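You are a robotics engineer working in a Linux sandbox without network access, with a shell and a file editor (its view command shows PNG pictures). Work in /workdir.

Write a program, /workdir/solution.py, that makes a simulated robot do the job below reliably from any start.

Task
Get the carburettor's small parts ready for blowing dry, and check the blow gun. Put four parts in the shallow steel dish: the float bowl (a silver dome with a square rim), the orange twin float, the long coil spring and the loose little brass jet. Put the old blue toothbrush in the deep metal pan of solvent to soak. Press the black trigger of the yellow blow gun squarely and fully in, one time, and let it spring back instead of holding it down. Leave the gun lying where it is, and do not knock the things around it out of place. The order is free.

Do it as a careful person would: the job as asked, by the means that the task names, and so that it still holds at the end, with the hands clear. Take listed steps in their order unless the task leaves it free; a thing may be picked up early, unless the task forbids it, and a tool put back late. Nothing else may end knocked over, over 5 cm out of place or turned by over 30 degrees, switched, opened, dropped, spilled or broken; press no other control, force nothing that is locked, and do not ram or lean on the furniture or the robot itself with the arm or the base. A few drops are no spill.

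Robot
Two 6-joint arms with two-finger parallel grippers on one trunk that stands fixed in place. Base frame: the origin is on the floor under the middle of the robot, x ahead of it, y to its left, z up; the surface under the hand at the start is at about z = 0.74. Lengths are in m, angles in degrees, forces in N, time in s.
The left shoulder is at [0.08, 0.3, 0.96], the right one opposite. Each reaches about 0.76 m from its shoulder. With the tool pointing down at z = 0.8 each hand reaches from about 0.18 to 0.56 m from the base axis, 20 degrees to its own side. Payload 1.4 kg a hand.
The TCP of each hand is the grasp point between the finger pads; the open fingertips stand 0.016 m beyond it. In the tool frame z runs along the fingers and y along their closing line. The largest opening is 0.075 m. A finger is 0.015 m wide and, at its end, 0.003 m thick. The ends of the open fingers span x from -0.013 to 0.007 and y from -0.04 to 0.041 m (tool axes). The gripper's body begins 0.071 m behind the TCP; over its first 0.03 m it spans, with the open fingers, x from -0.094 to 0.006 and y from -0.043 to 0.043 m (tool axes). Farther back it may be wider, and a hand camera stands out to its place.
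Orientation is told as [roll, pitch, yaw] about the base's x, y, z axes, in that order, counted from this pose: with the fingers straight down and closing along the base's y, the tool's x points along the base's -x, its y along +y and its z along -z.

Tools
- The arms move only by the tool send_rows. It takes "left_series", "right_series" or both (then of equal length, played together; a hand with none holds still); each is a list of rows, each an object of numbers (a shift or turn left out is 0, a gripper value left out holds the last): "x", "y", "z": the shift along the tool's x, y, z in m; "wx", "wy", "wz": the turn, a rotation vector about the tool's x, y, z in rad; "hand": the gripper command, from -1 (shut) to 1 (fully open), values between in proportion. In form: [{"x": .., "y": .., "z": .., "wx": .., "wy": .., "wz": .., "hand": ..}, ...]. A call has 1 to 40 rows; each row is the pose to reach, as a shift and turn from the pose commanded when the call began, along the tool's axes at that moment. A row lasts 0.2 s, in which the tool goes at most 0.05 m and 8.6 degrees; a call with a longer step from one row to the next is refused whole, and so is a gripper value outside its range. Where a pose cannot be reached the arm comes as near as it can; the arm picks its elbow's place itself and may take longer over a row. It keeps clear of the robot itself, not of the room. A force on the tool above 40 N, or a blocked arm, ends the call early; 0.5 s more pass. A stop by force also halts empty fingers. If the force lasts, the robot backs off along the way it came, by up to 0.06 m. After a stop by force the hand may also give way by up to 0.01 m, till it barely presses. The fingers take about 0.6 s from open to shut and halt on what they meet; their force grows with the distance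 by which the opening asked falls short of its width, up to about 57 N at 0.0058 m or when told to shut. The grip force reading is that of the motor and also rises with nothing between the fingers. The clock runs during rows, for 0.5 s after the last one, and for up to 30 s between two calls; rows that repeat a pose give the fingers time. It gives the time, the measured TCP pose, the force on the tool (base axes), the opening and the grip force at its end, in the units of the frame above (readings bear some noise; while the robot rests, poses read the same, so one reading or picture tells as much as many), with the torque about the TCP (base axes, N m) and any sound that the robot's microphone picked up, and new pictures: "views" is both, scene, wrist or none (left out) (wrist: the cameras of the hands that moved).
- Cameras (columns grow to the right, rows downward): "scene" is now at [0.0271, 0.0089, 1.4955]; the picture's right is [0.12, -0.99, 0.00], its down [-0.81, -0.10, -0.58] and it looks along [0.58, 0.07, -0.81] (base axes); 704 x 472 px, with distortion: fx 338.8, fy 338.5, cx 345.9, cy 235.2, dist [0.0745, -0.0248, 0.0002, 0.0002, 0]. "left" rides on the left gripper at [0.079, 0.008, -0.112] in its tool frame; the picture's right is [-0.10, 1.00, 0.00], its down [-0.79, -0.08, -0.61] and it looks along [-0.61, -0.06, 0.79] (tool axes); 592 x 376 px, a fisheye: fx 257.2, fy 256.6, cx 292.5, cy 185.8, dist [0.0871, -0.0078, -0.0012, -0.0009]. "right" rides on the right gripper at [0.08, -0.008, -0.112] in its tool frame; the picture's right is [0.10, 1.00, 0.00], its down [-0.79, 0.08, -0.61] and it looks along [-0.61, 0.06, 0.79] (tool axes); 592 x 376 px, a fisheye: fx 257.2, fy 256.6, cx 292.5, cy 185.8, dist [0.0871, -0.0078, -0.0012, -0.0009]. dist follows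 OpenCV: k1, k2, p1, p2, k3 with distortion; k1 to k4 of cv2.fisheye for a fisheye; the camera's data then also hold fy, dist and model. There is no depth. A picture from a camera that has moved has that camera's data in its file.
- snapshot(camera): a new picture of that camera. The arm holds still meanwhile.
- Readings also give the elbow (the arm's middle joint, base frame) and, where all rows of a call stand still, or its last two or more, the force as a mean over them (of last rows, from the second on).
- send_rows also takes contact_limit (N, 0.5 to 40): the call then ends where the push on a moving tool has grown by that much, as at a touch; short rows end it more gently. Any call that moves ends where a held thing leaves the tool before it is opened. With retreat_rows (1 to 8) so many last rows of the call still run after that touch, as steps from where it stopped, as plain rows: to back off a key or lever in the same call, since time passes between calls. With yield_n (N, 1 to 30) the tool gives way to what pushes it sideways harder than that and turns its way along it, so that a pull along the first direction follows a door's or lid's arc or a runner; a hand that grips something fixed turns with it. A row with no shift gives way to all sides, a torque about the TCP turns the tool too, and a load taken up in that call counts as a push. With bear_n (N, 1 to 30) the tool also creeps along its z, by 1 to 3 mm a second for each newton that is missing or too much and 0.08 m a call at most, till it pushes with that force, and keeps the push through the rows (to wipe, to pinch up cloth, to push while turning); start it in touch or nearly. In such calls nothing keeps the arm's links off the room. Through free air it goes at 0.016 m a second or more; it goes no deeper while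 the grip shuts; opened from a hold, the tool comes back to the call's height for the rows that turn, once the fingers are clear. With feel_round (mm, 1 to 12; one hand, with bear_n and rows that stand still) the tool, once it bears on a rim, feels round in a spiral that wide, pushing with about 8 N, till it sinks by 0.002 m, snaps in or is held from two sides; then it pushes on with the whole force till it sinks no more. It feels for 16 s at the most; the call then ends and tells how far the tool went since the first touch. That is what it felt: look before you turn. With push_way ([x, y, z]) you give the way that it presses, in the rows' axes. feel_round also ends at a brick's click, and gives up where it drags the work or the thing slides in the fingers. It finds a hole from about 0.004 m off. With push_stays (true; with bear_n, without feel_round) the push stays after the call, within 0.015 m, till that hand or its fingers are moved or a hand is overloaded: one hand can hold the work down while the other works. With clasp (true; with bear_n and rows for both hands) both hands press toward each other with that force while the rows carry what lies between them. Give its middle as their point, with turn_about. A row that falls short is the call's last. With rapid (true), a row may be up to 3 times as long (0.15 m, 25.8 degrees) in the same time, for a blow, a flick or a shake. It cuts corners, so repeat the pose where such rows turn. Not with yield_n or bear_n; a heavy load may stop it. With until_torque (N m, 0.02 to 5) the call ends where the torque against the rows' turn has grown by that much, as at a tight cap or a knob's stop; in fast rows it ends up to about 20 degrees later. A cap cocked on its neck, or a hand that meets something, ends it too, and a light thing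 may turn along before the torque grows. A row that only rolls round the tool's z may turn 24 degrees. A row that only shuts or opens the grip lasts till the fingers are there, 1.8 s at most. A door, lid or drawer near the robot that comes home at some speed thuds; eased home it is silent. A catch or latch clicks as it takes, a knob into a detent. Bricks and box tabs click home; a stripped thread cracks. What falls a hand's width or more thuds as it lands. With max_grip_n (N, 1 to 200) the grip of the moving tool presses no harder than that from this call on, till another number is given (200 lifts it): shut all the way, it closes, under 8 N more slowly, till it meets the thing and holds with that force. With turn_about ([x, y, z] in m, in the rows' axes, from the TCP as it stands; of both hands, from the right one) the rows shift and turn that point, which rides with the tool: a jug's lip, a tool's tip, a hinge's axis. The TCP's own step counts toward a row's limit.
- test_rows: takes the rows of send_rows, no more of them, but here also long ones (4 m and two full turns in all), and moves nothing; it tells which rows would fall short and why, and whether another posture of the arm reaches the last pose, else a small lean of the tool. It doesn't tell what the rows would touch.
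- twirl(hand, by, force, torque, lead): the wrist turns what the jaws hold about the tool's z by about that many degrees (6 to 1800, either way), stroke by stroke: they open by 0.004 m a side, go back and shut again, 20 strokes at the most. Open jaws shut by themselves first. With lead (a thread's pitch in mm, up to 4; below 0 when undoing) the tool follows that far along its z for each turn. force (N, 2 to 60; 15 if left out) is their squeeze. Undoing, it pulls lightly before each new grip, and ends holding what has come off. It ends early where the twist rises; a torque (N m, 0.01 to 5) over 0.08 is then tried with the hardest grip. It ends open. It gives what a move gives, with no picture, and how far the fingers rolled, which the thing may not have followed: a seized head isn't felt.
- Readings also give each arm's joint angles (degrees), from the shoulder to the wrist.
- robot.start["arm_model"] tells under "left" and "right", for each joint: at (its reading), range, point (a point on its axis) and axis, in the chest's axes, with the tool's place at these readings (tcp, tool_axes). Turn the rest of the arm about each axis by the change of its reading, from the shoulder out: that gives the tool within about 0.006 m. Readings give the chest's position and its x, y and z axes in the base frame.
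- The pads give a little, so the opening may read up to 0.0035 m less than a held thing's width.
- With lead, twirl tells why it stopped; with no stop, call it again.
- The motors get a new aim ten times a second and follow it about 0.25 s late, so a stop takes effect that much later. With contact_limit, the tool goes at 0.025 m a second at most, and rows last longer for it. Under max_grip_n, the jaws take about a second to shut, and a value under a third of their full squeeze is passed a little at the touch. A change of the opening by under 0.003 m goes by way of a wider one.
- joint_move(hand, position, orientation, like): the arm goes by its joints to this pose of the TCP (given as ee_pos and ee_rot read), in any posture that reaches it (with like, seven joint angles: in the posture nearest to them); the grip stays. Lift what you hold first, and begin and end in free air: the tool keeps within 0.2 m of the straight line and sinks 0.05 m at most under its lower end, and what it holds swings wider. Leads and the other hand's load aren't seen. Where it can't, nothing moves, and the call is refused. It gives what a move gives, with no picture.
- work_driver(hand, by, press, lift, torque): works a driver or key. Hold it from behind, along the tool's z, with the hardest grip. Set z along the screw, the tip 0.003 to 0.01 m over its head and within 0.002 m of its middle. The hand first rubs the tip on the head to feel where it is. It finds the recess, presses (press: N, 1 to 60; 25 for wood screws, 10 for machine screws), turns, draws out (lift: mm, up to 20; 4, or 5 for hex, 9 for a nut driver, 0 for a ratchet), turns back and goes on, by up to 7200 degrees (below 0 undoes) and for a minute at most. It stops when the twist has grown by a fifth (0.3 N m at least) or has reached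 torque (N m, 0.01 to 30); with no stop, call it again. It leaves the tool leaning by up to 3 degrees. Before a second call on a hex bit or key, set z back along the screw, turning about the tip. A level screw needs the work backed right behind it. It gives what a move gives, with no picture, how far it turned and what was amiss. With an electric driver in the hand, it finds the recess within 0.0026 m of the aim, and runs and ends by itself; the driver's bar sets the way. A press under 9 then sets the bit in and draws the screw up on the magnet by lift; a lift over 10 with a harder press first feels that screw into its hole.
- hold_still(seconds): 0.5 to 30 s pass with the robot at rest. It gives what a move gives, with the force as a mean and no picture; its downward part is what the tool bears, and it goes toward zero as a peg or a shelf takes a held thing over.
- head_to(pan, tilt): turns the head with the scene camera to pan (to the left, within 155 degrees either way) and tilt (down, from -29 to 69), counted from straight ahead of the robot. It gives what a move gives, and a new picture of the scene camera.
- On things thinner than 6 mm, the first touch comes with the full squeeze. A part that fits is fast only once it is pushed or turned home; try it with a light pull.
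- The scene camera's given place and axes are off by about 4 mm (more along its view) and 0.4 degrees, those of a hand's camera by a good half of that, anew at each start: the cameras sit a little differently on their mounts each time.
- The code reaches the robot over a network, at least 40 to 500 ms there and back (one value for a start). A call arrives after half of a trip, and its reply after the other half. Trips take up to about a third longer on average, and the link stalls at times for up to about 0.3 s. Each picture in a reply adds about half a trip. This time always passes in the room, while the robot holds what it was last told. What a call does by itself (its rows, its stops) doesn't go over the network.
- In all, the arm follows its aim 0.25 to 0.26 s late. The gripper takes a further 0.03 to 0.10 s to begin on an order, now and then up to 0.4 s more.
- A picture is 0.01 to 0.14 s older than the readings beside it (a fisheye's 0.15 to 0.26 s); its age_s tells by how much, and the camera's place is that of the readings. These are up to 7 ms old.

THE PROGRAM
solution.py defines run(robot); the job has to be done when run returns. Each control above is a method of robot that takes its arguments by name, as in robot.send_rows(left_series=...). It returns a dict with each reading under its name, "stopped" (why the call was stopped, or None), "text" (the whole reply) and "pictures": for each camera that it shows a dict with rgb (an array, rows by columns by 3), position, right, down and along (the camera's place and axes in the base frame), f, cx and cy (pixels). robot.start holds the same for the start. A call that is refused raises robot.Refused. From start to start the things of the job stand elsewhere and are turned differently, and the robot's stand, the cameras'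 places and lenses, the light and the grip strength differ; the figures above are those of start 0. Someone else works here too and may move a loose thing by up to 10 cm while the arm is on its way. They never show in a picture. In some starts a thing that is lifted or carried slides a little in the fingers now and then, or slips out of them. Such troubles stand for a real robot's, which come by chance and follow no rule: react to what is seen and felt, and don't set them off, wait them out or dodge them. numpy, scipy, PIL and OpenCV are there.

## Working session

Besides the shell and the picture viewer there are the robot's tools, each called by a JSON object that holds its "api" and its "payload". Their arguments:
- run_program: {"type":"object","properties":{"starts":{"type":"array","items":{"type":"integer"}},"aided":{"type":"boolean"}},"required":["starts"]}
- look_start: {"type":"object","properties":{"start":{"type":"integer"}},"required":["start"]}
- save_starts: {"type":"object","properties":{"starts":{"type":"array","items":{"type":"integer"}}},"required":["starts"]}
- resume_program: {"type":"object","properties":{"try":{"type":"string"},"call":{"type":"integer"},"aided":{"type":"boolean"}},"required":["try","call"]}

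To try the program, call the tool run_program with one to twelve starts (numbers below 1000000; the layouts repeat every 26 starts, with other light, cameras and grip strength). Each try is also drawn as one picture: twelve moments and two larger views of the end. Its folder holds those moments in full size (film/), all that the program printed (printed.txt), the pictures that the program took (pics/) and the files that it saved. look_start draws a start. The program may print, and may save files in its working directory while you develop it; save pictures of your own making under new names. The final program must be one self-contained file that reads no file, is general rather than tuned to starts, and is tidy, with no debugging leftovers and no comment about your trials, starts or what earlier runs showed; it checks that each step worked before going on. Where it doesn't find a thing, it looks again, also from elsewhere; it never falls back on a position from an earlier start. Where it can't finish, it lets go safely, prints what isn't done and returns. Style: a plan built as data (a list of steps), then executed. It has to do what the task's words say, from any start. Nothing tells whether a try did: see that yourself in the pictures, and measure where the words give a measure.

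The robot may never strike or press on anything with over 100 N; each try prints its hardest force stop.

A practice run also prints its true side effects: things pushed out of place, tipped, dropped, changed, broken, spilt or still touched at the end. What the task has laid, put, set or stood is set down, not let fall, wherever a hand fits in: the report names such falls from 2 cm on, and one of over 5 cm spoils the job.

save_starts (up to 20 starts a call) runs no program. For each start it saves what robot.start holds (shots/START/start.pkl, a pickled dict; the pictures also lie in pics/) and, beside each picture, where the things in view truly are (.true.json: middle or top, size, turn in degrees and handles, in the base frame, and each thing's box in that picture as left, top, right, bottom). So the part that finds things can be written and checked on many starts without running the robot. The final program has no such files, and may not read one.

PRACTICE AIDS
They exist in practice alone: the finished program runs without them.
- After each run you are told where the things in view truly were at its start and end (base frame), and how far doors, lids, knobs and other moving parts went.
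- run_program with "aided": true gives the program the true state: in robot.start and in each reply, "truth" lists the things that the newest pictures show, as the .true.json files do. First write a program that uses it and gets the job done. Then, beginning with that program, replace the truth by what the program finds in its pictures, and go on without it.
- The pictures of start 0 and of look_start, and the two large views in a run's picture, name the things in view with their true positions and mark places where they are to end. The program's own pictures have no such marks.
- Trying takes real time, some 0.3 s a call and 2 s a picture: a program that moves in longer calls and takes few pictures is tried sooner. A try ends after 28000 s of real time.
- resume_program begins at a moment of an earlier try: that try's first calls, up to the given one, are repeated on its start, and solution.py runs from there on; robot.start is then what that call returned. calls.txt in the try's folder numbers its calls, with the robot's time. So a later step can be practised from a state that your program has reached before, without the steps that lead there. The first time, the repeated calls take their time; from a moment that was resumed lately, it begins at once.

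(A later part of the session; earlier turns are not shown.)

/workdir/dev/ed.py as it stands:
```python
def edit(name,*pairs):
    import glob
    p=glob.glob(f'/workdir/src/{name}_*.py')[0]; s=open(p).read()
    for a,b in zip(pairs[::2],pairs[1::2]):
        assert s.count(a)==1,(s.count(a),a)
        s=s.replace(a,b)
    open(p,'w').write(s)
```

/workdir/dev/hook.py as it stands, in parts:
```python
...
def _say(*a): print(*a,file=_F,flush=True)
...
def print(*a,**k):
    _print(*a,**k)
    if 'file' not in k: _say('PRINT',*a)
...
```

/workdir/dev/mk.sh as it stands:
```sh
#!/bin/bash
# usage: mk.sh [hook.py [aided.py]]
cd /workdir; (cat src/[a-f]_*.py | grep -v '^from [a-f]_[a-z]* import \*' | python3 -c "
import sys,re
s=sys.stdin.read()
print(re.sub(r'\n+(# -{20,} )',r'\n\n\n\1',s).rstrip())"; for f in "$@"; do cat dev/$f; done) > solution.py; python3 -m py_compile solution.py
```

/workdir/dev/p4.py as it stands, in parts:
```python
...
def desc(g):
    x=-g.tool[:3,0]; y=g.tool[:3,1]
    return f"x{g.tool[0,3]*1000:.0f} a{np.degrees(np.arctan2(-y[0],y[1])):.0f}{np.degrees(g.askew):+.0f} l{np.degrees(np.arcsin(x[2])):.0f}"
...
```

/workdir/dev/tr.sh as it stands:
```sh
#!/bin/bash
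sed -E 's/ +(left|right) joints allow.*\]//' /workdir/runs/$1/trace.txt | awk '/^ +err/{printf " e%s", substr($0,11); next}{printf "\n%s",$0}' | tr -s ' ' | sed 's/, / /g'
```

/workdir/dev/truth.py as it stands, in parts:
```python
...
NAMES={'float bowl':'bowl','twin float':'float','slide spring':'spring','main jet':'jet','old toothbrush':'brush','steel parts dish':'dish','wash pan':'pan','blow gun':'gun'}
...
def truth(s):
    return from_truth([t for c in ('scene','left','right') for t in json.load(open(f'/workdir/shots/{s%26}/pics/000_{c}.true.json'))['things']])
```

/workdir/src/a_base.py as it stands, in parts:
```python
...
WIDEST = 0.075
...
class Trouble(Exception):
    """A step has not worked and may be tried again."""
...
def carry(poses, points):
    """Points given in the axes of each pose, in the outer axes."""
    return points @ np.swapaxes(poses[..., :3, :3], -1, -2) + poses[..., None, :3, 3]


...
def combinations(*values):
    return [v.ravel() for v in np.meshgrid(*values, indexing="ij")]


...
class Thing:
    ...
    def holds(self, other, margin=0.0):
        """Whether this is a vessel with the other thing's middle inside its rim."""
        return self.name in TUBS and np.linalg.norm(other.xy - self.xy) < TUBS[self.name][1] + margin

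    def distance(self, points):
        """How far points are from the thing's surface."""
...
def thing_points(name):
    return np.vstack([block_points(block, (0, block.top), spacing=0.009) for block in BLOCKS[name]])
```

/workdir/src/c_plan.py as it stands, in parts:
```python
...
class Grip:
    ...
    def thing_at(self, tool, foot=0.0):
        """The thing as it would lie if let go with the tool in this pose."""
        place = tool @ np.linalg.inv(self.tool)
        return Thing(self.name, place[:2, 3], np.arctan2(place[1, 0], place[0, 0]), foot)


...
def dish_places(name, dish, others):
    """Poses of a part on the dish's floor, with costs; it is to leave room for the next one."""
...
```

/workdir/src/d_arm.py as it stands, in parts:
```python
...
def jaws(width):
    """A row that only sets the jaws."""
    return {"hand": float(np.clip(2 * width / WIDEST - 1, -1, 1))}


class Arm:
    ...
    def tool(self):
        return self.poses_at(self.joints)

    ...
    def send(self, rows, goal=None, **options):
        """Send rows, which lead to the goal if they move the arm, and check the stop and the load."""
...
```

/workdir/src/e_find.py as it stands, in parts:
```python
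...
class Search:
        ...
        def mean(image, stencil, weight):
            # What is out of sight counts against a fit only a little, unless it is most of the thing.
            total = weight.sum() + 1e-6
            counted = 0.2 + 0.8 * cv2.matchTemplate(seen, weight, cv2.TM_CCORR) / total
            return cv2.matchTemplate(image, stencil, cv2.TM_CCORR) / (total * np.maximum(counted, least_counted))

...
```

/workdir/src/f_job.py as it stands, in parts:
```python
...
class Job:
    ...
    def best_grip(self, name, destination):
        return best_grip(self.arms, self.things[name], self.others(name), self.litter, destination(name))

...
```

{"api": "resume_program", "payload": {"try": "016_start133", "call": 17, "aided": true}}

```text
start 133: the program ran to its end; ended at 92 s after 16 calls; force stops 0; side effects: none; picture: runs/018_start133/film.png
truly, at the start (base frame, m): float bowl middle [0.259, -0.178, 0.76], turned -65.0 degrees; steel parts dish middle [0.4, -0.03, 0.761], turned -90.0 degrees; twin float middle [0.613, -0.243, 0.749], turned 49.0 degrees; slide spring middle [0.357, -0.176, 0.748], turned -21.0 degrees; main jet middle [0.296, 0.08, 0.743], turned -90.0 degrees; old toothbrush middle [0.534, 0.256, 0.748], turned 9.0 degrees; wash pan middle [0.69, -0.009, 0.791], turned 79.0 degrees; blow gun trigger middle [0.364, 0.188, 0.75], turned to -0.0 degrees (shut 0.0, open 18.0); blow gun middle [0.35, 0.169, 0.75], turned -91.0 degrees; pebble middle [0.462, -0.203, 0.742], turned -40.0 degrees; sweet wrapper middle [0.483, -0.191, 0.74], its own corners [[0.461, -0.194, 0.74], [0.499, -0.205, 0.74], [0.505, -0.188, 0.74], [0.466, -0.176, 0.74]], 100% lying open; fallen leaf middle [0.205, -0.108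, 0.742], turned -125.0 degrees; fallen leaf middle [0.27, -0.02, 0.742], turned 153.0 degrees; vice jaw middle [0.16, 0.58, 0.81], slid to 0.0 (shut 0.0, open 0.08); bottle cap middle [0.82, 0.25, 0.933], turned -90.0 degrees; vice screw bar middle [0.085, 0.58, 0.786], turned to 0.0 degrees (shut 0.0, open 200.0)
truly, at the end (base frame, m): float bowl middle [0.259, -0.178, 0.76], turned -65.0 degrees; steel parts dish middle [0.4, -0.03, 0.761], turned -90.0 degrees; twin float middle [0.613, -0.243, 0.749], turned 49.0 degrees; slide spring middle [0.357, -0.176, 0.748], turned -21.0 degrees; main jet middle [0.296, 0.08, 0.743], turned -90.0 degrees; old toothbrush middle [0.534, 0.256, 0.748], turned 9.0 degrees; wash pan middle [0.69, -0.009, 0.791], turned 79.0 degrees; blow gun trigger middle [0.367, 0.187, 0.75], turned to -0.0 degrees (shut 0.0, open 18.0); blow gun middle [0.352, 0.168, 0.75], turned -93.0 degrees; fallen leaf middle [0.27, -0.02, 0.742], turned 153.0 degrees; fallen leaf middle [0.205, -0.108, 0.742], turned -125.0 degrees; pebble middle [0.462, -0.203, 0.742], turned -40.0 degrees; vice jaw middle [0.16, 0.58, 0.81], slid to 0.0 (shut 0.0, open 0.08); sweet wrapper middle [0.483, -0.191, 0.74], its own corners [[0.461, -0.194, 0.74], [0.499, -0.205, 0.74], [0.505, -0.188, 0.74], [0.466, -0.176, 0.74]], 100% lying open
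truly, parts that move: blow gun trigger turns from 0 (shut) to 18 (open) degrees: -0 at the start, -0 to 18 on the way, -0 at the end; vice jaw slides from 0 (shut) to 80 (open) mm: 0 at the start, 0 to 0 on the way, 0 at the end; vice screw bar turns from 0 (shut) to 200 (open) degrees: 0 at the start, 0 to 0 on the way, 0 at the end
[0.075] 30 0.7 0.0751 0.0 False
[0.075] 30 0.8 0.0751 0.0 False
[0.06] 30 1.1 0.0601 0.1 False
[0.036] 30 1.8 0.0409 27.0 True
[0.036] 30 0.7 0.0409 27.5 False
[0.075] 30 1.0 0.0749 0.1 False
[0.06] 30 1.1 0.0598 0.1 False
[0.054] 30 0.8 0.0549 0.1 False
[0.075] 30 1.0 0.0749 0.0 False
[0.036] 30 2.1 0.0414 27.9 True
[0.075] 30 0.9 0.0751 0.0 False
[0.036, 0.075] 30 2.8 0.0751 0.1 True
[0.06, 0.036, 0.075] 30 2.8 0.0751 0.0 True
[0.06, 0.036, 0.036, 0.075] 30 2.7 0.0749 0.0 True
[0.06, 0.039, 0.075] 30 2.6 0.0749 0.0 True
[0.06, 0.041, 0.075] 30 2.6 0.0751 0.1 True
```

```bash
cd /workdir; cat > solution.py <<'E'
def run(robot):
    j=lambda w:{"hand":2*w/0.075-1}
    t=[robot.start['clock']]
    def go(ws,n=30):
        r=robot.send_rows(left_series=[j(w) for w in ws],max_grip_n=n)
        d=round(r['clock']-t[0],1); t[0]=r['clock']
        return f"{d}{'c'*r['text'].count('click')}"
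    for ws,n in (([.06,.037,.075],50),([.06,.036,.036,.075],15),([.06,.039,.075],15)): print(ws,*[go(ws) for _ in range(n)])
E
```

```text
(no output)
```

{"api": "resume_program", "payload": {"try": "016_start133", "call": 17, "aided": true}}

```text
start 133: the program ran to its end; ended at 277 s after 80 calls; force stops 0; side effects: blow trigger is still touched; picture: runs/019_start133/film.png
truly, at the start (base frame, m): float bowl middle [0.259, -0.178, 0.76], turned -65.0 degrees; steel parts dish middle [0.4, -0.03, 0.761], turned -90.0 degrees; twin float middle [0.613, -0.243, 0.749], turned 49.0 degrees; slide spring middle [0.357, -0.176, 0.748], turned -21.0 degrees; main jet middle [0.296, 0.08, 0.743], turned -90.0 degrees; old toothbrush middle [0.534, 0.256, 0.748], turned 9.0 degrees; wash pan middle [0.69, -0.009, 0.791], turned 79.0 degrees; blow gun trigger middle [0.364, 0.188, 0.75], turned to -0.0 degrees (shut 0.0, open 18.0); blow gun middle [0.35, 0.169, 0.75], turned -91.0 degrees; pebble middle [0.462, -0.203, 0.742], turned -40.0 degrees; sweet wrapper middle [0.483, -0.191, 0.74], its own corners [[0.461, -0.194, 0.74], [0.499, -0.205, 0.74], [0.505, -0.188, 0.74], [0.466, -0.176, 0.74]], 100% lying open; fallen leaf middle [0.205, -0.108, 0.742], turned -125.0 degrees; fallen leaf middle [0.27, -0.02, 0.742], turned 153.0 degrees; vice jaw middle [0.16, 0.58, 0.81], slid to 0.0 (shut 0.0, open 0.08); bottle cap middle [0.82, 0.25, 0.933], turned -90.0 degrees; vice screw bar middle [0.085, 0.58, 0.786], turned to 0.0 degrees (shut 0.0, open 200.0)
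truly, at the end (base frame, m): float bowl middle [0.259, -0.178, 0.76], turned -65.0 degrees; steel parts dish middle [0.4, -0.03, 0.761], turned -90.0 degrees; twin float middle [0.613, -0.243, 0.749], turned 49.0 degrees; slide spring middle [0.357, -0.176, 0.748], turned -21.0 degrees; main jet middle [0.296, 0.08, 0.743], turned -90.0 degrees; old toothbrush middle [0.534, 0.256, 0.748], turned 9.0 degrees; wash pan middle [0.69, -0.009, 0.791], turned 79.0 degrees; blow gun trigger middle [0.371, 0.151, 0.75], turned to -0.0 degrees (shut 0.0, open 18.0); blow gun middle [0.351, 0.137, 0.75], turned -109.0 degrees; fallen leaf middle [0.27, -0.02, 0.742], turned 153.0 degrees; fallen leaf middle [0.205, -0.108, 0.742], turned -125.0 degrees; pebble middle [0.462, -0.203, 0.742], turned -40.0 degrees; vice jaw middle [0.16, 0.58, 0.81], slid to 0.0 (shut 0.0, open 0.08); sweet wrapper middle [0.483, -0.191, 0.74], its own corners [[0.461, -0.194, 0.74], [0.499, -0.205, 0.74], [0.505, -0.188, 0.74], [0.466, -0.176, 0.74]], 100% lying open
truly, parts that move: blow gun trigger turns from 0 (shut) to 18 (open) degrees: -0 at the start, -0 to -0 on the way, -0 at the end; vice jaw slides from 0 (shut) to 80 (open) mm: 0 at the start, 0 to 0 on the way, 0 at the end; vice screw bar turns from 0 (shut) to 200 (open) degrees: 0 at the start, 0 to 0 on the way, 0 at the end
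[0.06, 0.037, 0.075] 2.7c 2.6c 2.8c 2.6c 2.7c 2.6c 2.7c 2.8c 2.8c 3.0c 3.0c 2.7c 2.8c 2.8c 2.7c 3.0c 2.9c 2.8c 2.7c 3.2c 2.7c 2.7c 2.8c 2.8c 2.9c 2.7c 2.6c 2.5c 2.6c 2.5c 2.8c 2.8c 2.7c 2.8c 2.9c 2.8c 2.3 2.6 2.3 2.4 2.3 2.4 2.4 2.6 2.5 2.4 2.5 2.4 2.3 2.4
[0.06, 0.036, 0.036, 0.075] 2.5 2.8 3.1 2.6 2.5 2.6 3.3 2.6 2.8 3.1 2.6 2.9 2.6 2.7 2.6
[0.06, 0.039, 0.075] 2.3 2.4 2.6 2.3 2.4 2.3 2.8 2.3 2.4 2.3 2.4 2.3 2.4 2.4 2.5
```

```bash
cd /workdir/dev; python3 - <<'E'
from ed import edit
edit('f','[jaws(0.06), jaws(0.036), jaws(0.036), jaws(WIDEST)]','[jaws(0.06), jaws(0.037), jaws(WIDEST)]')
E
./mk.sh; cat p4.py truth.py; cd ../runs; grep -h -E "^FIND" 0{08,09,10,13,14,16}*/trace.txt | awk '{print}' | python3 -c "
import sys,re
for l in sys.stdin:
    m=re.findall(r'\[([^\]]*)\]',l)
    if len(m)==2:
        d=[float(x) for x in m[1].split()]
        if 35<(d[0]**2+d[1]**2)**.5 and not 'spring' in l: print(l.strip())
" | head -50
```

```text
import sys,time; sys.path[:0]=['/workdir/src','/workdir/dev']
from truth import *
import c_plan
from c_plan import *
class FA:
    def __init__(s,side): s.side=side; s.mount=pose([.079,0,-.112],np.eye(3))
    def joints_for(s,p): return inverse(s.side,p)
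A=[FA('left'),FA('right')]
def desc(g):
    x=-g.tool[:3,0]; y=g.tool[:3,1]
    return f"x{g.tool[0,3]*1000:.0f} a{np.degrees(np.arctan2(-y[0],y[1])):.0f}{np.degrees(g.askew):+.0f} l{np.degrees(np.arcsin(x[2])):.0f}"
if __name__=='__main__':
    print([(s,truth(s)['pan'].xy.tolist()) for s in range(26) if truth(s)['pan'].xy[0]>.71])
    for s in (4,9):
        W=truth(s); oth=[W['pan'],W['dish']]; R=[]
        for a in A:
            for g in grips('brush'):
                if g.askew: continue
                c,w=way_into_pan(W['pan'],oth,a,g)
                if w is not None:
                    P=w[0]@np.linalg.inv(g.tool); R.append((round(np.degrees(np.arcsin(-P[2,0]))),round(float(c),1),a.side,desc(g),round(np.degrees(np.arctan2(P[2,1],P[2,2]))),round(float(clearance(w[:1],hand_balls(.022),oth)[0]),3)))
        for sl in sorted({r[0] for r in R}): print(s,sorted(r for r in R if r[0]==sl)[:3])
import json,sys
sys.path.insert(0,'/workdir/src')
from a_base import *
NAMES={'float bowl':'bowl','twin float':'float','slide spring':'spring','main jet':'jet','old toothbrush':'brush','steel parts dish':'dish','wash pan':'pan','blow gun':'gun'}
def from_truth(ts):
    W={}
    for t in ts:
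        n=NAMES.get(t['name'])
        if not n: continue
        xy=np.array(t['centre'][:2]); yaw=np.radians(t['yaw'])
        if n=='float': yaw+=np.pi; xy=xy-0.0037*np.array([np.cos(yaw),np.sin(yaw)])
        if n=='jet': yaw+=np.pi/2
        if n=='gun':
            yaw+=np.radians(91); xy=xy+about(2,yaw)[:2,:2]@[0.012,0.060]; yaw-=np.radians(16)
        W[n]=Thing(n,xy,yaw)
    return W
def truth(s):
    return from_truth([t for c in ('scene','left','right') for t in json.load(open(f'/workdir/shots/{s%26}/pics/000_{c}.true.json'))['things']])
FIND jet [0.305 0.075] 1 f0.0 s1.83 [ 55. -55.]
FIND bowl [ 0.394 -0.211] 6 f0.0 s1.64 [ 53. -30.]
FIND bowl [ 0.314 -0.076] 63 f0.0 s1.65 [-40.  61.]
FIND jet [0.393 0.075] 328 f0.0 s1.21 [143. -55.]
FIND bowl [ 0.41  -0.208] 71 f0.0 s1.65 [62. 32.]
FIND bowl [ 0.348 -0.188] 61 f0.0 s1.48 [43. 39.]
FIND jet [0.341 0.029] 2 f0.0 s1.77 [ -39. -101.]
FIND bowl [ 0.253 -0.215] -1 f0.0 s1.46 [-63.  17.]
FIND bowl [ 0.324 -0.308] 34 f0.0 s1.89 [-55. -85.]
FIND jet [0.342 0.03 ] 1 f0.0 s1.42 [34. 99.]
FIND bowl [ 0.262 -0.116] 25 f0.0 s1.27 [ 7. 69.]
FIND jet [0.405 0.078] 0 f0.0 s1.93 [ 25. -52.]
FIND bowl [ 0.384 -0.283] 3 f0.0 s1.41 [-28. -59.]
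FIND bowl [ 0.305 -0.113] -2 f0.0 s1.05 [33. 80.]
FIND float [ 0.551 -0.291] 176 f0.0 s1.94 [-29. -42.]
```

```bash
cd /workdir/dev; export OMP_NUM_THREADS=1 OPENBLAS_NUM_THREADS=1; cat > p5.py <<'E'
from p4 import *
from multiprocessing import Pool
def one(s):
    rng=np.random.default_rng(s); W=truth(s); out=[]; none=np.zeros((0,3))
    if len(W)<8: return [(s,'missing',set(NAMES.values())-set(W))]
    del W['brush']
    for n in ('bowl','float','spring','jet'):
        oth=[t for t in W.values() if t.name!=n]
        way=partial(way_into_dish,*dish_places(n,W['dish'],oth),oth); memo={}
        def wf(a,g):
            k=(a,g.tool.tobytes())
            if k not in memo: memo[k]=way(a,g)
            return memo[k]
        for _ in range(4):
            while True:
                a=rng.uniform(0,7); t=replace(W[n],xy=W[n].xy+rng.uniform(.05,.1)*np.array([np.cos(a),np.sin(a)])); p=carry(t.pose,thing_points(n))
                gaps={o.name:o.distance(p).min() for o in oth}
                if p[:,0].min()>.17 and min(gaps.values())>.012 and not any(o.holds(t) for o in oth): break
            c,a,g=best_grip(A,t,oth,none,wf); near=min(gaps,key=gaps.get)
            out.append((s,n,round(float(c),1),np.round(t.xy,3).tolist(),round(np.degrees(t.yaw)),near,round(float(gaps[near]),3),g and a.side+' '+desc(g)))
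        c,a,g=best_grip(A,W[n],oth,none,wf); W[n]=g.thing_at(wf(a,g)[1][0],DISH_FLOOR)
    return out
if __name__=='__main__':
    R=sum(Pool(2).map(one,range(26)),[]); print(len(R))
    for r in R:
        if r[1]=='missing' or r[2]>11: print(r)
E
time python3 p5.py
```

```text
416
(0, 'float', inf, [0.76, -0.213], 184, 'pan', 0.112, None)
(0, 'float', inf, [0.767, -0.2], 184, 'pan', 0.102, None)
(2, 'spring', 12.1, [0.316, -0.073], -14, 'dish', 0.021, 'right x6 a-0+0 l20')
(4, 'float', inf, [0.766, -0.239], 331, 'pan', 0.104, None)
(4, 'float', inf, [0.748, -0.202], 331, 'pan', 0.07, None)
(4, 'float', inf, [0.776, -0.195], 331, 'pan', 0.06, None)
(9, 'float', inf, [0.785, -0.191], 320, 'pan', 0.11, None)
(9, 'float', inf, [0.8, -0.259], 320, 'pan', 0.18, None)
(10, 'spring', 11.3, [0.193, -0.178], 118, 'dish', 0.149, 'right x-25 a180+24 l-20')
(16, 'float', inf, [0.784, -0.155], 257, 'pan', 0.035, None)
(16, 'float', inf, [0.788, -0.141], 257, 'pan', 0.023, None)
(17, 'float', inf, [0.671, -0.108], 136, 'pan', 0.014, None)
(20, 'spring', 15.3, [0.208, -0.225], -92, 'dish', 0.185, 'right x-2 a180-36 l-30')
(22, 'jet', 14.2, [0.429, 0.007], 0, 'dish', 0.016, 'left x-17 a-0+0 l48')
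real	3m42.586s
user	6m57.696s
sys	0m4.159s
```

```bash
cd /workdir/dev; python3 - <<'E'
from ed import edit
edit('c',
'''    swept = carry(tool, np.column_stack(combinations([-0.006, 0.006], np.linspace(-0.53, 0.53, 9) * grip.opening, 0.016)))
''','''    across = np.linspace(-0.53, 0.53, 9) * grip.opening
    swept = carry(tool, np.vstack([FINGERTIP + [0, y, 0] for y in across]))
''',
'''PAD = np.array([[-0.003, 0, 0.01]])
SQUEEZE_LINE = -0.0148
RELEASE = 0.008
HOVER = 0.055
''','''PAD = np.array([[-0.003, 0, 0.01]])
FINGERTIP = np.array([[-0.006, 0, 0.016], [0.006, 0, 0.016]])
SQUEEZE_LINE = -0.0148  # midway between the gun's back and its trigger
RELEASE = 0.008  # how far the jaws open to let go
HOVER = 0.055  # how high over a grip the hand first looks
''',
'''carry(tipped, np.array([[0.006, 0, 0.016], [-0.006, 0, 0.016]]))''','''carry(tipped, FINGERTIP)''',
'''carry(ways[:, 0], np.array([[0, 0, 0.016]]))[:, 0, 2], 0)''','''carry(ways[:, 0], FINGERTIP)[..., 2].mean(-1), 0)''',
'''    rise = np.outer([0, 0.03, 0.06, 0.09, 0.115], UP) + np.outer([0, 0, 0.003, 0.008, 0.015], back / np.linalg.norm(back))
''','''    back /= np.linalg.norm(back)
    rise = np.outer([0, 0.03, 0.06, 0.09, 0.115], UP) + np.outer([0, 0, 0.003, 0.008, 0.015], back)
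''')
edit('e',
'''    best = same = replace(old, score=0)
    hidden = True
    for form, vessel in product(("bowl", "hollow") if old.name == "bowl" else (old.name,), (None, dish)[:1 + bool(dish)]):
''','''    forms = ["bowl", "hollow"] if old.name == "bowl" else [old.name]
    best = same = replace(old, score=0)
    hidden = True
    for form, vessel in product(forms, [None, dish] if dish else [None]):
''')
edit('f',
'''        self.bench = self.litter = None
        self.things = {}
''','''        self.bench, self.litter, self.things = None, np.zeros((0, 3)), {}
''',
'''        old, dish, pan = map(self.things.get, (name, "dish", "pan"))
''','''        if not self.bench:
            raise Trouble("the bench is not mapped")
        old, dish, pan = map(self.things.get, (name, "dish", "pan"))
''')
E
cat > drop.py <<'E'

# development only: let each thing go once on its way, to try the recovery
_dropped=set(); _rng=np.random.default_rng(); _travel=Arm.travel; _follow=Arm.follow
def _dropping(a,goal,things):
    if a.grip and a.grip.name not in _dropped:
        _dropped.add(a.grip.name)
        def part(a,stations,pace,to_touch=False):
            Arm.follow=_follow
            path=a.path([a.joints,*stations],pace); k=int(len(path)*(_rng.uniform(.1,.55) if a.grip.name=='brush' else _rng.uniform(.1,.7)))
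            tilt=np.array([0,-.05,0,_rng.uniform(-.5,.2),_rng.uniform(-.45,.45),0])*(a.grip.name!='brush')
            _follow(a,[stations[0],path[k]+tilt],pace); _say('PRINT : DROP',a.grip.name,np.round(a.tool[:3,3],3))
            a.robot.send_rows(**{f'{a.side}_series':[jaws(a.width+.012)]*2}); a.send([jaws(0)]*8)
        Arm.follow=part
    _travel(a,goal,things)
Arm.travel=_dropping
E
./mk.sh hook.py drop.py
```

```text
(no output)
```

{"api": "run_program", "payload": {"starts": [5,8,13,15,18,21], "aided": true}}

```text
start 5: the program ran to its end; ended at 658 s after 236 calls; force stops 0; side effects: none; picture: runs/020_start5/film.png
truly, at the start (base frame, m): float bowl middle [0.34, -0.18, 0.76], turned -88.0 degrees; steel parts dish middle [0.4, -0.03, 0.761], turned -90.0 degrees; twin float middle [0.561, -0.176, 0.749], turned 9.0 degrees; slide spring middle [0.273, -0.168, 0.748], turned -117.0 degrees; main jet middle [0.296, 0.08, 0.743], turned -90.0 degrees; old toothbrush middle [0.647, 0.204, 0.748], turned -147.0 degrees; wash pan middle [0.679, -0.025, 0.791], turned -173.0 degrees; blow gun trigger middle [0.364, 0.188, 0.75], turned to -0.0 degrees (shut 0.0, open 18.0); fallen leaf middle [0.205, -0.108, 0.742], turned -125.0 degrees; blow gun middle [0.35, 0.169, 0.75], turned -91.0 degrees; fallen leaf middle [0.27, -0.02, 0.742], turned 153.0 degrees; vice jaw middle [0.16, 0.58, 0.81], slid to 0.0 (shut 0.0, open 0.08); sweet wrapper middle [0.483, -0.191, 0.74], its own corners [[0.461, -0.194, 0.74], [0.499, -0.205, 0.74], [0.505, -0.188, 0.74], [0.466, -0.176, 0.74]], 100% lying open; vice screw bar middle [0.085, 0.58, 0.786], turned to 0.0 degrees (shut 0.0, open 200.0)
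truly, at the end (base frame, m): float bowl middle [0.41, -0.034, 0.769], turned 139.0 degrees; steel parts dish middle [0.396, -0.029, 0.761], turned -94.0 degrees; twin float middle [0.358, -0.008, 0.771], turned -107.0 degrees; slide spring middle [0.379, -0.066, 0.762], turned -30.0 degrees; main jet middle [0.388, 0.019, 0.757], turned -78.0 degrees; old toothbrush middle [0.681, -0.02, 0.791], turned -164.0 degrees; wash pan middle [0.679, -0.025, 0.791], turned -173.0 degrees; blow gun trigger middle [0.365, 0.191, 0.75], turned to -0.0 degrees (shut 0.0, open 18.0); vice jaw middle [0.16, 0.58, 0.81], slid to 0.0 (shut 0.0, open 0.08); vice screw bar middle [0.085, 0.58, 0.786], turned to 0.0 degrees (shut 0.0, open 200.0); blow gun middle [0.35, 0.171, 0.75], turned -91.0 degrees; fallen leaf middle [0.205, -0.108, 0.742], turned -125.0 degrees; pebble middle [0.462, -0.203, 0.742], turned -40.0 degrees; sweet wrapper middle [0.483, -0.191, 0.74], its own corners [[0.461, -0.194, 0.74], [0.499, -0.205, 0.74], [0.505, -0.188, 0.74], [0.466, -0.176, 0.74]], 100% lying open
truly, parts that move: blow gun trigger turns from 0 (shut) to 18 (open) degrees: -0 at the start, -0 to -0 on the way, -0 at the end; vice jaw slides from 0 (shut) to 80 (open) mm: 0 at the start, 0 to 0 on the way, 0 at the end; vice screw bar turns from 0 (shut) to 200 (open) degrees: 0 at the start, 0 to 0 on the way, 0 at the end
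While trying to put the toothbrush in the solvent: the brush is not in the fingers.
While trying to put the float bowl in the dish: the bowl is not in the fingers.
While trying to put the twin float in the dish: the float is not in the fingers.
While trying to put the spring in the dish: the spring is not in the fingers.
While trying to put the jet in the dish: the jet is not in the fingers.
All done.

start 8: the program ran to its end; ended at 889 s after 279 calls; force stops 0; side effects: main jet was dropped, not set down; jet brush was dropped, not set down; main jet was let fall 8 cm into its place; old toothbrush was let fall 12 cm into its place; picture: runs/020_start8/film.png
truly, at the start (base frame, m): float bowl middle [0.352, -0.139, 0.76], turned 60.0 degrees; steel parts dish middle [0.4, 0.02, 0.761], turned -90.0 degrees; twin float middle [0.55, -0.16, 0.749], turned -34.0 degrees; slide spring middle [0.232, -0.116, 0.748], turned -122.0 degrees; main jet middle [0.296, 0.13, 0.743], turned -90.0 degrees; old toothbrush middle [0.518, 0.27, 0.748], turned -171.0 degrees; wash pan middle [0.669, 0.048, 0.791], turned -80.0 degrees; blow gun trigger middle [0.364, 0.238, 0.75], turned to -0.0 degrees (shut 0.0, open 18.0); pebble middle [0.462, -0.153, 0.742], turned -40.0 degrees; sweet wrapper middle [0.483, -0.141, 0.74], its own corners [[0.461, -0.144, 0.74], [0.499, -0.155, 0.74], [0.505, -0.138, 0.74], [0.466, -0.126, 0.74]], 100% lying open; fallen leaf middle [0.27, 0.03, 0.742], turned 153.0 degrees; fallen leaf middle [0.205, -0.058, 0.742], turned -125.0 degrees; blow gun middle [0.35, 0.219, 0.75], turned -91.0 degrees
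truly, at the end (base frame, m): float bowl middle [0.422, 0.015, 0.769], turned -122.0 degrees; steel parts dish middle [0.4, 0.02, 0.761], turned -90.0 degrees; twin float middle [0.38, 0.053, 0.763], turned 127.0 degrees; slide spring middle [0.371, 0.001, 0.762], turned -59.0 degrees; main jet middle [0.352, 0.004, 0.757], turned 15.0 degrees; old toothbrush middle [0.661, 0.153, 0.748], turned 161.0 degrees; wash pan middle [0.669, 0.048, 0.791], turned -80.0 degrees; blow gun trigger middle [0.365, 0.242, 0.75], turned to -0.0 degrees (shut 0.0, open 18.0); blow gun middle [0.35, 0.223, 0.75], turned -93.0 degrees; pebble middle [0.462, -0.153, 0.742], turned -40.0 degrees
truly, parts that move: blow gun trigger turns from 0 (shut) to 18 (open) degrees: -0 at the start, -0 to -0 on the way, -0 at the end; vice jaw slides from 0 (shut) to 80 (open) mm: 0 at the start, 0 to 0 on the way, 0 at the end; vice screw bar turns from 0 (shut) to 200 (open) degrees: 0 at the start, 0 to 0 on the way, 0 at the end
While trying to put the toothbrush in the solvent: the brush is not in the fingers.
While trying to put the toothbrush in the solvent: the brush is not in the fingers.
While trying to put the toothbrush in the solvent: the brush is not in the fingers.
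While trying to put the toothbrush in the solvent: the brush is not in the fingers.
While trying to put the toothbrush in the solvent: the brush is not in the fingers.
While trying to put the toothbrush in the solvent: the brush is not in the fingers.
While trying to put the float bowl in the dish: the bowl is not in the fingers.
While trying to put the float bowl in the dish: the bowl sits oddly in the fingers.
While trying to put the twin float in the dish: the float is not in the fingers.
While trying to put the spring in the dish: the spring is not in the fingers.
While trying to put the jet in the dish: the jet is not in the fingers.
Not done: put the toothbrush in the solvent.

start 13: the program ran to its end; ended at 858 s after 280 calls; force stops 0; side effects: leaf on the floor; leaf was pushed out of place; picture: runs/020_start13/film.png
truly, at the start (base frame, m): float bowl middle [0.274, -0.136, 0.76], turned 142.0 degrees; steel parts dish middle [0.4, 0.02, 0.761], turned -90.0 degrees; twin float middle [0.509, -0.18, 0.749], turned -175.0 degrees; slide spring middle [0.38, -0.112, 0.748], turned -19.0 degrees; main jet middle [0.296, 0.13, 0.743], turned -90.0 degrees; old toothbrush middle [0.501, 0.203, 0.748], turned -78.0 degrees; wash pan middle [0.704, 0.073, 0.791], turned 17.0 degrees; blow gun trigger middle [0.364, 0.238, 0.75], turned to -0.0 degrees (shut 0.0, open 18.0); pebble middle [0.462, -0.153, 0.742], turned -40.0 degrees; sweet wrapper middle [0.483, -0.141, 0.74], its own corners [[0.461, -0.144, 0.74], [0.499, -0.155, 0.74], [0.505, -0.138, 0.74], [0.466, -0.126, 0.74]], 100% lying open; fallen leaf middle [0.27, 0.03, 0.742], turned 153.0 degrees; fallen leaf middle [0.205, -0.058, 0.742], turned -125.0 degrees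; blow gun middle [0.35, 0.219, 0.75], turned -91.0 degrees
truly, at the end (base frame, m): float bowl middle [0.431, -0.001, 0.769], turned -124.0 degrees; steel parts dish middle [0.4, 0.02, 0.761], turned -90.0 degrees; twin float middle [0.382, 0.058, 0.763], turned -38.0 degrees; slide spring middle [0.384, -0.006, 0.762], turned -47.0 degrees; main jet middle [0.43, 0.062, 0.757], turned -15.0 degrees; old toothbrush middle [0.7, 0.07, 0.785], turned 43.0 degrees; wash pan middle [0.704, 0.073, 0.791], turned 17.0 degrees; blow gun trigger middle [0.364, 0.24, 0.75], turned to -0.0 degrees (shut 0.0, open 18.0); vice jaw middle [0.16, 0.63, 0.81], slid to 0.0 (shut 0.0, open 0.08); blow gun middle [0.349, 0.221, 0.75], turned -93.0 degrees; pebble middle [0.462, -0.153, 0.742], turned -40.0 degrees
truly, parts that move: blow gun trigger turns from 0 (shut) to 18 (open) degrees: -0 at the start, -0 to -0 on the way, -0 at the end; vice jaw slides from 0 (shut) to 80 (open) mm: 0 at the start, 0 to 0 on the way, 0 at the end; vice screw bar turns from 0 (shut) to 200 (open) degrees: 0 at the start, 0 to 0 on the way, 0 at the end
While trying to put the toothbrush in the solvent: the brush is not in the fingers.
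While trying to put the toothbrush in the solvent: the brush is not in the pan.
While trying to put the float bowl in the dish: the bowl is not in the fingers.
While trying to put the float bowl in the dish: the bowl sits oddly in the fingers.
While trying to put the twin float in the dish: the float is not in the fingers.
While trying to put the spring in the dish: the spring is not in the fingers.
While trying to put the jet in the dish: the jet is not in the fingers.
All done.

start 15: the program ran to its end; ended at 626 s after 217 calls; force stops 0; side effects: none; picture: runs/020_start15/film.png
truly, at the start (base frame, m): float bowl middle [0.37, -0.18, 0.76], turned -90.0 degrees; steel parts dish middle [0.4, -0.03, 0.761], turned -90.0 degrees; twin float middle [0.53, -0.146, 0.749], turned -90.0 degrees; slide spring middle [0.29, -0.11, 0.748], turned 0.0 degrees; main jet middle [0.296, 0.08, 0.743], turned -90.0 degrees; old toothbrush middle [0.55, 0.25, 0.748], turned 0.0 degrees; wash pan middle [0.6, 0.03, 0.791], turned -90.0 degrees; blow gun trigger middle [0.364, 0.188, 0.75], turned to -0.0 degrees (shut 0.0, open 18.0); blow gun middle [0.35, 0.169, 0.75], turned -91.0 degrees; pebble middle [0.462, -0.203, 0.742], turned -40.0 degrees; sweet wrapper middle [0.483, -0.191, 0.74], its own corners [[0.461, -0.194, 0.74], [0.499, -0.205, 0.74], [0.505, -0.188, 0.74], [0.466, -0.176, 0.74]], 100% lying open; fallen leaf middle [0.205, -0.108, 0.742], turned -125.0 degrees; fallen leaf middle [0.27, -0.02, 0.742], turned 153.0 degrees; vice jaw middle [0.16, 0.58, 0.81], slid to 0.0 (shut 0.0, open 0.08); bottle cap middle [0.82, 0.25, 0.933], turned -90.0 degrees; solvent bottle middle [0.82, 0.25, 0.839], turned -90.0 degrees
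truly, at the end (base frame, m): float bowl middle [0.39, -0.012, 0.774], turned 119.0 degrees; steel parts dish middle [0.4, -0.03, 0.761], turned -91.0 degrees; twin float middle [0.43, -0.044, 0.763], turned 121.0 degrees; slide spring middle [0.394, -0.074, 0.762], turned -9.0 degrees; main jet middle [0.356, -0.048, 0.757], turned 19.0 degrees; old toothbrush middle [0.597, 0.029, 0.789], turned 15.0 degrees; wash pan middle [0.6, 0.03, 0.791], turned -90.0 degrees; blow gun trigger middle [0.364, 0.191, 0.75], turned to -0.0 degrees (shut 0.0, open 18.0); vice jaw middle [0.16, 0.58, 0.81], slid to 0.0 (shut 0.0, open 0.08); blow gun middle [0.349, 0.172, 0.75], turned -93.0 degrees; fallen leaf middle [0.205, -0.108, 0.742], turned -125.0 degrees; pebble middle [0.462, -0.203, 0.742], turned -40.0 degrees; sweet wrapper middle [0.483, -0.191, 0.74], its own corners [[0.461, -0.194, 0.74], [0.499, -0.205, 0.74], [0.505, -0.188, 0.74], [0.466, -0.176, 0.74]], 100% lying open
truly, parts that move: blow gun trigger turns from 0 (shut) to 18 (open) degrees: -0 at the start, -0 to -0 on the way, -0 at the end; vice jaw slides from 0 (shut) to 80 (open) mm: 0 at the start, 0 to 0 on the way, 0 at the end; vice screw bar turns from 0 (shut) to 200 (open) degrees: 0 at the start, 0 to 0 on the way, 0 at the end
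While trying to put the toothbrush in the solvent: the brush is not in the fingers.
While trying to put the float bowl in the dish: the bowl is not in the fingers.
While trying to put the twin float in the dish: the float is not in the fingers.
While trying to put the spring in the dish: the spring is not in the fingers.
While trying to put the jet in the dish: the jet is not in the fingers.
All done.

start 18: the program ran to its end; ended at 1545 s after 471 calls; force stops 0; side effects: jet brush was dropped, not set down; old toothbrush was let fall 11 cm into its place; picture: runs/020_start18/film.png
truly, at the start (base frame, m): float bowl middle [0.301, -0.264, 0.76], turned 86.0 degrees; steel parts dish middle [0.4, -0.03, 0.761], turned -90.0 degrees; twin float middle [0.612, -0.196, 0.749], turned 77.0 degrees; slide spring middle [0.219, -0.156, 0.748], turned 169.0 degrees; main jet middle [0.296, 0.08, 0.743], turned -90.0 degrees; old toothbrush middle [0.584, 0.265, 0.748], turned 32.0 degrees; wash pan middle [0.717, 0.043, 0.791], turned 57.0 degrees; blow gun trigger middle [0.364, 0.188, 0.75], turned to -0.0 degrees (shut 0.0, open 18.0); fallen leaf middle [0.205, -0.108, 0.742], turned -125.0 degrees; blow gun middle [0.35, 0.169, 0.75], turned -91.0 degrees; fallen leaf middle [0.27, -0.02, 0.742], turned 153.0 degrees; sweet wrapper middle [0.483, -0.191, 0.74], its own corners [[0.461, -0.194, 0.74], [0.499, -0.205, 0.74], [0.504, -0.188, 0.74], [0.466, -0.176, 0.74]], 100% lying open; vice jaw middle [0.16, 0.58, 0.81], slid to 0.0 (shut 0.0, open 0.08); vice screw bar middle [0.085, 0.58, 0.786], turned to 0.0 degrees (shut 0.0, open 200.0)
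truly, at the end (base frame, m): float bowl middle [0.386, -0.009, 0.774], turned -60.0 degrees; steel parts dish middle [0.4, -0.03, 0.761], turned -90.0 degrees; twin float middle [0.425, -0.055, 0.775], turned -149.0 degrees; slide spring middle [0.362, -0.05, 0.762], turned 121.0 degrees; main jet middle [0.433, 0.013, 0.757], turned -149.0 degrees; old toothbrush middle [0.675, 0.126, 0.749], turned 28.0 degrees; wash pan middle [0.717, 0.042, 0.791], turned 57.0 degrees; blow gun trigger middle [0.364, 0.191, 0.75], turned to -0.0 degrees (shut 0.0, open 18.0); vice jaw middle [0.16, 0.58, 0.81], slid to 0.0 (shut 0.0, open 0.08); blow gun middle [0.35, 0.172, 0.75], turned -93.0 degrees; fallen leaf middle [0.205, -0.108, 0.742], turned -125.0 degrees; pebble middle [0.462, -0.203, 0.742], turned -40.0 degrees; sweet wrapper middle [0.483, -0.191, 0.74], its own corners [[0.461, -0.194, 0.74], [0.499, -0.205, 0.74], [0.504, -0.188, 0.74], [0.466, -0.176, 0.74]], 100% lying open
truly, parts that move: blow gun trigger turns from 0 (shut) to 18 (open) degrees: -0 at the start, -0 to -0 on the way, -0 at the end; vice jaw slides from 0 (shut) to 80 (open) mm: 0 at the start, 0 to 0 on the way, 0 at the end; vice screw bar turns from 0 (shut) to 200 (open) degrees: 0 at the start, 0 to 0 on the way, 0 at the end
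While trying to put the toothbrush in the solvent: the brush is not in the fingers.
While trying to put the toothbrush in the solvent: the brush is not in the fingers.
While trying to put the toothbrush in the solvent: the brush is not in the fingers.
While trying to put the toothbrush in the solvent: the brush is not to be seen.
While trying to put the toothbrush in the solvent: the brush is not to be seen.
While trying to put the toothbrush in the solvent: the brush is not to be seen.
While trying to put the float bowl in the dish: the bowl is not in the fingers.
While trying to put the twin float in the dish: the float is not in the fingers.
While trying to put the spring in the dish: the spring is not in the fingers.
While trying to put the jet in the dish: the jet sits oddly in the fingers.
While trying to put the jet in the dish: the jet is not in the fingers.
Not done: put the toothbrush in the solvent.

start 21: the program ran to its end; ended at 617 s after 221 calls; force stops 0; side effects: float bowl was dropped, not set down; float bowl was let fall 6 cm into its place; picture: runs/020_start21/film.png
truly, at the start (base frame, m): float bowl middle [0.37, -0.18, 0.76], turned -90.0 degrees; steel parts dish middle [0.4, -0.03, 0.761], turned -90.0 degrees; twin float middle [0.53, -0.147, 0.749], turned -90.0 degrees; slide spring middle [0.29, -0.11, 0.748], turned 0.0 degrees; main jet middle [0.296, 0.08, 0.743], turned -90.0 degrees; old toothbrush middle [0.55, 0.25, 0.748], turned 0.0 degrees; wash pan middle [0.6, 0.03, 0.791], turned -90.0 degrees; blow gun trigger middle [0.364, 0.188, 0.75], turned to -0.0 degrees (shut 0.0, open 18.0); fallen leaf middle [0.205, -0.108, 0.742], turned -125.0 degrees; blow gun middle [0.35, 0.169,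 0.75], turned -91.0 degrees; fallen leaf middle [0.27, -0.02, 0.742], turned 153.0 degrees; sweet wrapper middle [0.483, -0.191, 0.74], its own corners [[0.461, -0.194, 0.74], [0.499, -0.205, 0.74], [0.504, -0.188, 0.74], [0.466, -0.176, 0.74]], 100% lying open; vice jaw middle [0.16, 0.58, 0.81], slid to 0.0 (shut 0.0, open 0.08); vice screw bar middle [0.085, 0.58, 0.786], turned to 0.0 degrees (shut 0.0, open 200.0)
truly, at the end (base frame, m): float bowl middle [0.412, -0.036, 0.774], turned 59.0 degrees; steel parts dish middle [0.4, -0.03, 0.761], turned -90.0 degrees; twin float middle [0.382, 0.002, 0.764], turned -49.0 degrees; slide spring middle [0.361, -0.032, 0.762], turned -78.0 degrees; main jet middle [0.422, 0.008, 0.757], turned 61.0 degrees; old toothbrush middle [0.601, 0.033, 0.789], turned -118.0 degrees; wash pan middle [0.6, 0.03, 0.791], turned -90.0 degrees; blow gun trigger middle [0.364, 0.191, 0.75], turned to -0.0 degrees (shut 0.0, open 18.0); vice jaw middle [0.16, 0.58, 0.81], slid to 0.0 (shut 0.0, open 0.08); blow gun middle [0.35, 0.171, 0.75], turned -92.0 degrees; fallen leaf middle [0.205, -0.108, 0.742], turned -125.0 degrees; pebble middle [0.462, -0.203, 0.742], turned -40.0 degrees; sweet wrapper middle [0.483, -0.191, 0.74], its own corners [[0.461, -0.194, 0.74], [0.499, -0.205, 0.74], [0.504, -0.188, 0.74], [0.466, -0.176, 0.74]], 100% lying open
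truly, parts that move: blow gun trigger turns from 0 (shut) to 18 (open) degrees: -0 at the start, -0 to -0 on the way, -0 at the end; vice jaw slides from 0 (shut) to 80 (open) mm: 0 at the start, 0 to 0 on the way, 0 at the end; vice screw bar turns from 0 (shut) to 200 (open) degrees: 0 at the start, 0 to 0 on the way, 0 at the end
While trying to put the toothbrush in the solvent: the brush is not in the fingers.
While trying to put the float bowl in the dish: the bowl is not in the fingers.
While trying to put the twin float in the dish: the float is not in the fingers.
While trying to put the spring in the dish: the spring is not in the fingers.
While trying to put the jet in the dish: the jet is not in the fingers.
All done.
```

```bash
cd /workdir/dev; for s in 8 18; do echo == $s; ./tr.sh 020_start$s | sed -n '/STEP put the tooth/,/STEP put the float/p' | grep -vE "^ [0-9]+ t" | sed -n '5,42p' | cut -c1-130; done; ./tr.sh 020_start8 | sed -n '/DROP brush/,$p' | sed -n '14,34p' | cut -c1-150
```

```text
== 8
FIND brush [0.525 0.272] 188 f0.0 s1.56 [-0. 1.]
 look 8 True [-0.1 0.6 0.2] [-0.2 -0.1 -0.2]
FIND brush [0.524 0.272] 188 f0.0 s1.53 [-1. -0.]
TRUE old toothbrush [0.518 0.271 0.748] -170.0 -> [0.519 0.27 0.785] -170.0 2
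TRUE old toothbrush [0.519 0.27 0.785] -170.0 -> [0.643 0.173 0.889] -172.0 29
PRINT : DROP brush [0.7 0.177 0.931]
TRUE old toothbrush [0.643 0.173 0.889] -172.0 -> [0.638 0.169 0.748] -174.0 0
PRINT While trying to put the toothbrush in the solvent: the brush is not in the fingers.
 look 10 True [0.3 1.3 0.3] [0.6 0.1 0.4]
FIND brush [0.645 0.168] 186 f0.0 s1.56 [-8. -3.]
GRIP brush inf None None
GRIP brush 12.3 left x59 a180-24 l48
GRIP brush 12.3 left x59 a180-24 l48
 look 11 True [-0.8 1.2 -1.3] [ 0.1 0.1 -0.1]
FIND brush [0.65 0.168] 184 f0.0 s1.41 [ 5. -0.]
 look 12 True [-0.2 -2.8 0.6] [-0. -0. -0.6]
FIND brush [0.658 0.167] 185 f0.0 s1.16 [ 8. -1.]
TRUE old toothbrush [0.638 0.169 0.748] -174.0 -> [0.645 0.163 0.748] -180.0 7
PRINT While trying to put the toothbrush in the solvent: the brush is not in the fingers.
 look 14 True [ 0.2 1.6 -0. ] [ 0.2 -0.3 0.6]
FIND brush [0.651 0.161] 179 f0.0 s1.66 [-12. 18.]
GRIP brush inf None None
GRIP brush 12.5 left x59 a180-24 l48
GRIP brush 12.5 left x59 a180-24 l48
 look 15 True [-1.1 -1.5 0.2] [ 0.1 0.2 -0. ]
FIND brush [0.659 0.16 ] 179 f0.0 s1.38 [ 7. -1.]
 look 16 True [-0.3 -0. 0.1] [-0.1 -0.1 -0.1]
FIND brush [0.662 0.158] 178 f0.0 s1.20 [ 4. -1.]
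TRUE old toothbrush [0.645 0.162 0.748] -180.0 -> [0.652 0.154 0.748] 170.0 11
PRINT While trying to put the toothbrush in the solvent: the brush is not in the fingers.
 look 18 True [0.5 2.4 0.6] [-0.2 -0. 0.1]
FIND brush [0.658 0.152] 169 f0.0 s1.58 [-8. 18.]
GRIP brush inf None None
GRIP brush 12.1 left x59 a180-24 l44
GRIP brush 12.1 left x59 a180-24 l44
 look 19 True [-1.5 -1.8 -1. ] [ 0.1 0.5 -0.1]
FIND brush [0.658 0.152] 168 f0.0 s1.35 [0. 0.]
 look 20 True [-0.4 -0.3 0.9] [-0. -0.1 -0.1]
== 18
FIND brush [0.586 0.264] 31 f0.0 s1.70 [-1. 1.]
 look 10 True [ 0.2 0.6 -0.2] [-0.3 0. -0.1]
FIND brush [0.586 0.264] 31 f0.0 s1.65 [-1. -0.]
TRUE old toothbrush [0.584 0.265 0.748] 31.0 -> [0.585 0.265 0.789] 31.0 1
TRUE old toothbrush [0.585 0.265 0.789] 31.0 -> [0.649 0.133 0.88] 41.0 40
PRINT : DROP brush [0.593 0.085 0.908]
TRUE old toothbrush [0.649 0.133 0.88] 41.0 -> [0.642 0.132 0.748] 32.0 0
PRINT While trying to put the toothbrush in the solvent: the brush is not in the fingers.
 look 12 True [-2.7 1.4 -1.7] [0.3 0. 0.4]
FIND brush [0.641 0.129] 33 f0.0 s1.42 [-12. 3.]
GRIP brush 8.8 left x-69 a-0-24 l48
GRIP brush 9.8 left x-81 a-0-36 l40
GRIP brush 8.8 left x-69 a-0-24 l48
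 look 13 True [1.1 2.9 0.6] [0.3 0.3 0.1]
FIND brush [0.646 0.131] 32 f0.0 s1.45 [4. 2.]
 look 14 True [-1.6 -2.8 1.2] [-0.8 -0.9 -0.6]
FIND brush [0.651 0.131] 32 f0.0 s1.27 [6. 0.]
TRUE old toothbrush [0.642 0.132 0.748] 32.0 -> [0.653 0.117 0.748] 19.0 13
TRUE old toothbrush [0.653 0.117 0.748] 19.0 -> [0.648 0.122 0.769] 12.0 15
TRUE old toothbrush [0.648 0.122 0.769] 12.0 -> [0.651 0.132 0.749] 48.0 19
PRINT While trying to put the toothbrush in the solvent: the brush is not in the fingers.
 look 16 True [-0.2 0.5 -0.6] [0.5 0.7 0.4]
FIND brush [0.652 0.129] 48 f0.0 s1.08 [-28. 31.]
GRIP brush 22.4 left x-81 a-0-48 l48
GRIP brush 24.5 left x-81 a-0-48 l48
GRIP brush 22.4 left x-81 a-0-48 l48
 look 17 True [ 0.3 2.4 -1.7] [ 0.2 -0.2 -0.6]
FIND brush [0.652 0.128] 46 f0.0 s1.15 [ 1. -0.]
 look 18 True [-1.6 -0.3 1.1] [0.5 1.3 0.8]
FIND brush [0.649 0.129] 44 f0.0 s0.87 [-4. 0.]
TRUE old toothbrush [0.653 0.13 0.748] 48.0 -> [0.672 0.125 0.748] 31.0 2
PRINT While trying to put the toothbrush in the solvent: the brush is not in the fingers.
 look 20 True [ 1.8 -1. -0.8] [-0.4 -1.2 -0.3]
FIND NONE brush [0.673 0.075] -3 f0.0 s0.00 None
 look 21 True [-2.7 -0.8 -2.2] [-0.6 0.4 0.2]
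FIND NONE brush [0.673 0.075] -3 f0.0 s0.00 None
 look 22 True [-1. -0.5 0.3] [-0.1 -0. 0.1]
FIND NONE brush [0.673 0.075] -3 f0.0 s0.00 None
 39 t143.3 l n12 [0.5831 0.1638 0.8076] F[3.7 -0.1 -2.7] w0.0746 0.1 e[ 1. -0.5 -4.2]
 look 11 True [-0.8 1.2 -1.3] [ 0.1 0.1 -0.1]
FIND brush [0.65 0.168] 184 f0.0 s1.41 [ 5. -0.]
 41 t148.9 l n2 [0.583 0.1636 0.8078] F[2.9 -2.4 -1.8] w0.0495 0.0
 42 t150.7 l n5 [0.5888 0.1655 0.7836] F[-4.3 0.9 2.0] w0.0495 0.0 e[0.5 0.7 0.5]
 look 12 True [-0.2 -2.8 0.6] [-0. -0. -0.6]
FIND brush [0.658 0.167] 185 f0.0 s1.16 [ 8. -1.]
 44 t156.8 l n3 [0.597 0.1642 0.7777] F[-3.7 1.7 1.4] w0.0495 0.0 e[ 0.7 -1.4 2.1]
 45 t158.4 l n4 [0.597 0.1662 0.7648] F[-1.9 -0.1 1.3] w0.0495 0.1 e[0.7 0.6 1.2]
 46 t159.7 l n3 [0.5972 0.1636 0.7604] F[-2.3 1.5 3.4] w0.0495 0.1 e[ 0.8 -2. 2.8]
TRUE old toothbrush [0.638 0.169 0.748] -174.0 -> [0.645 0.163 0.748] -180.0 7
 47 t163.9 l n3 [0.6043 0.1619 0.7657] F[-2.5 0.5 1.2] w0.0 0.0
PRINT While trying to put the toothbrush in the solvent: the brush is not in the fingers.
 48 t165.3 l n2 [0.6027 0.1619 0.7643] F[-2.4 0.8 2.2] w0.0201 0.1
 49 t167.5 l n7 [0.6009 0.1605 0.8168] F[1.6 0.4 -3.0] w0.0201 0.0 e[-1.5 -1.5 -2.3]
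 50 t172.6 l n22 [0.23 0.4217 1.0043] F[2.6 1.5 0.6] w0.0201 0.0 e[-1.9 -3.1 3.1]
 52 t178.3 l n22 [0.5419 0.1311 0.9191] F[-3.7 1.4 -0.6] w0.0201 0.1 e[ 3.8 -1.3 -1.2]
 53 t180.3 l n2 [0.5419 0.1313 0.9194] F[-0.7 -0.3 -1.0] w0.0749 0.1
 look 14 True [ 0.2 1.6 -0. ] [ 0.2 -0.3 0.6]
FIND brush [0.651 0.161] 179 f0.0 s1.66 [-12. 18.]
GRIP brush inf None None
```

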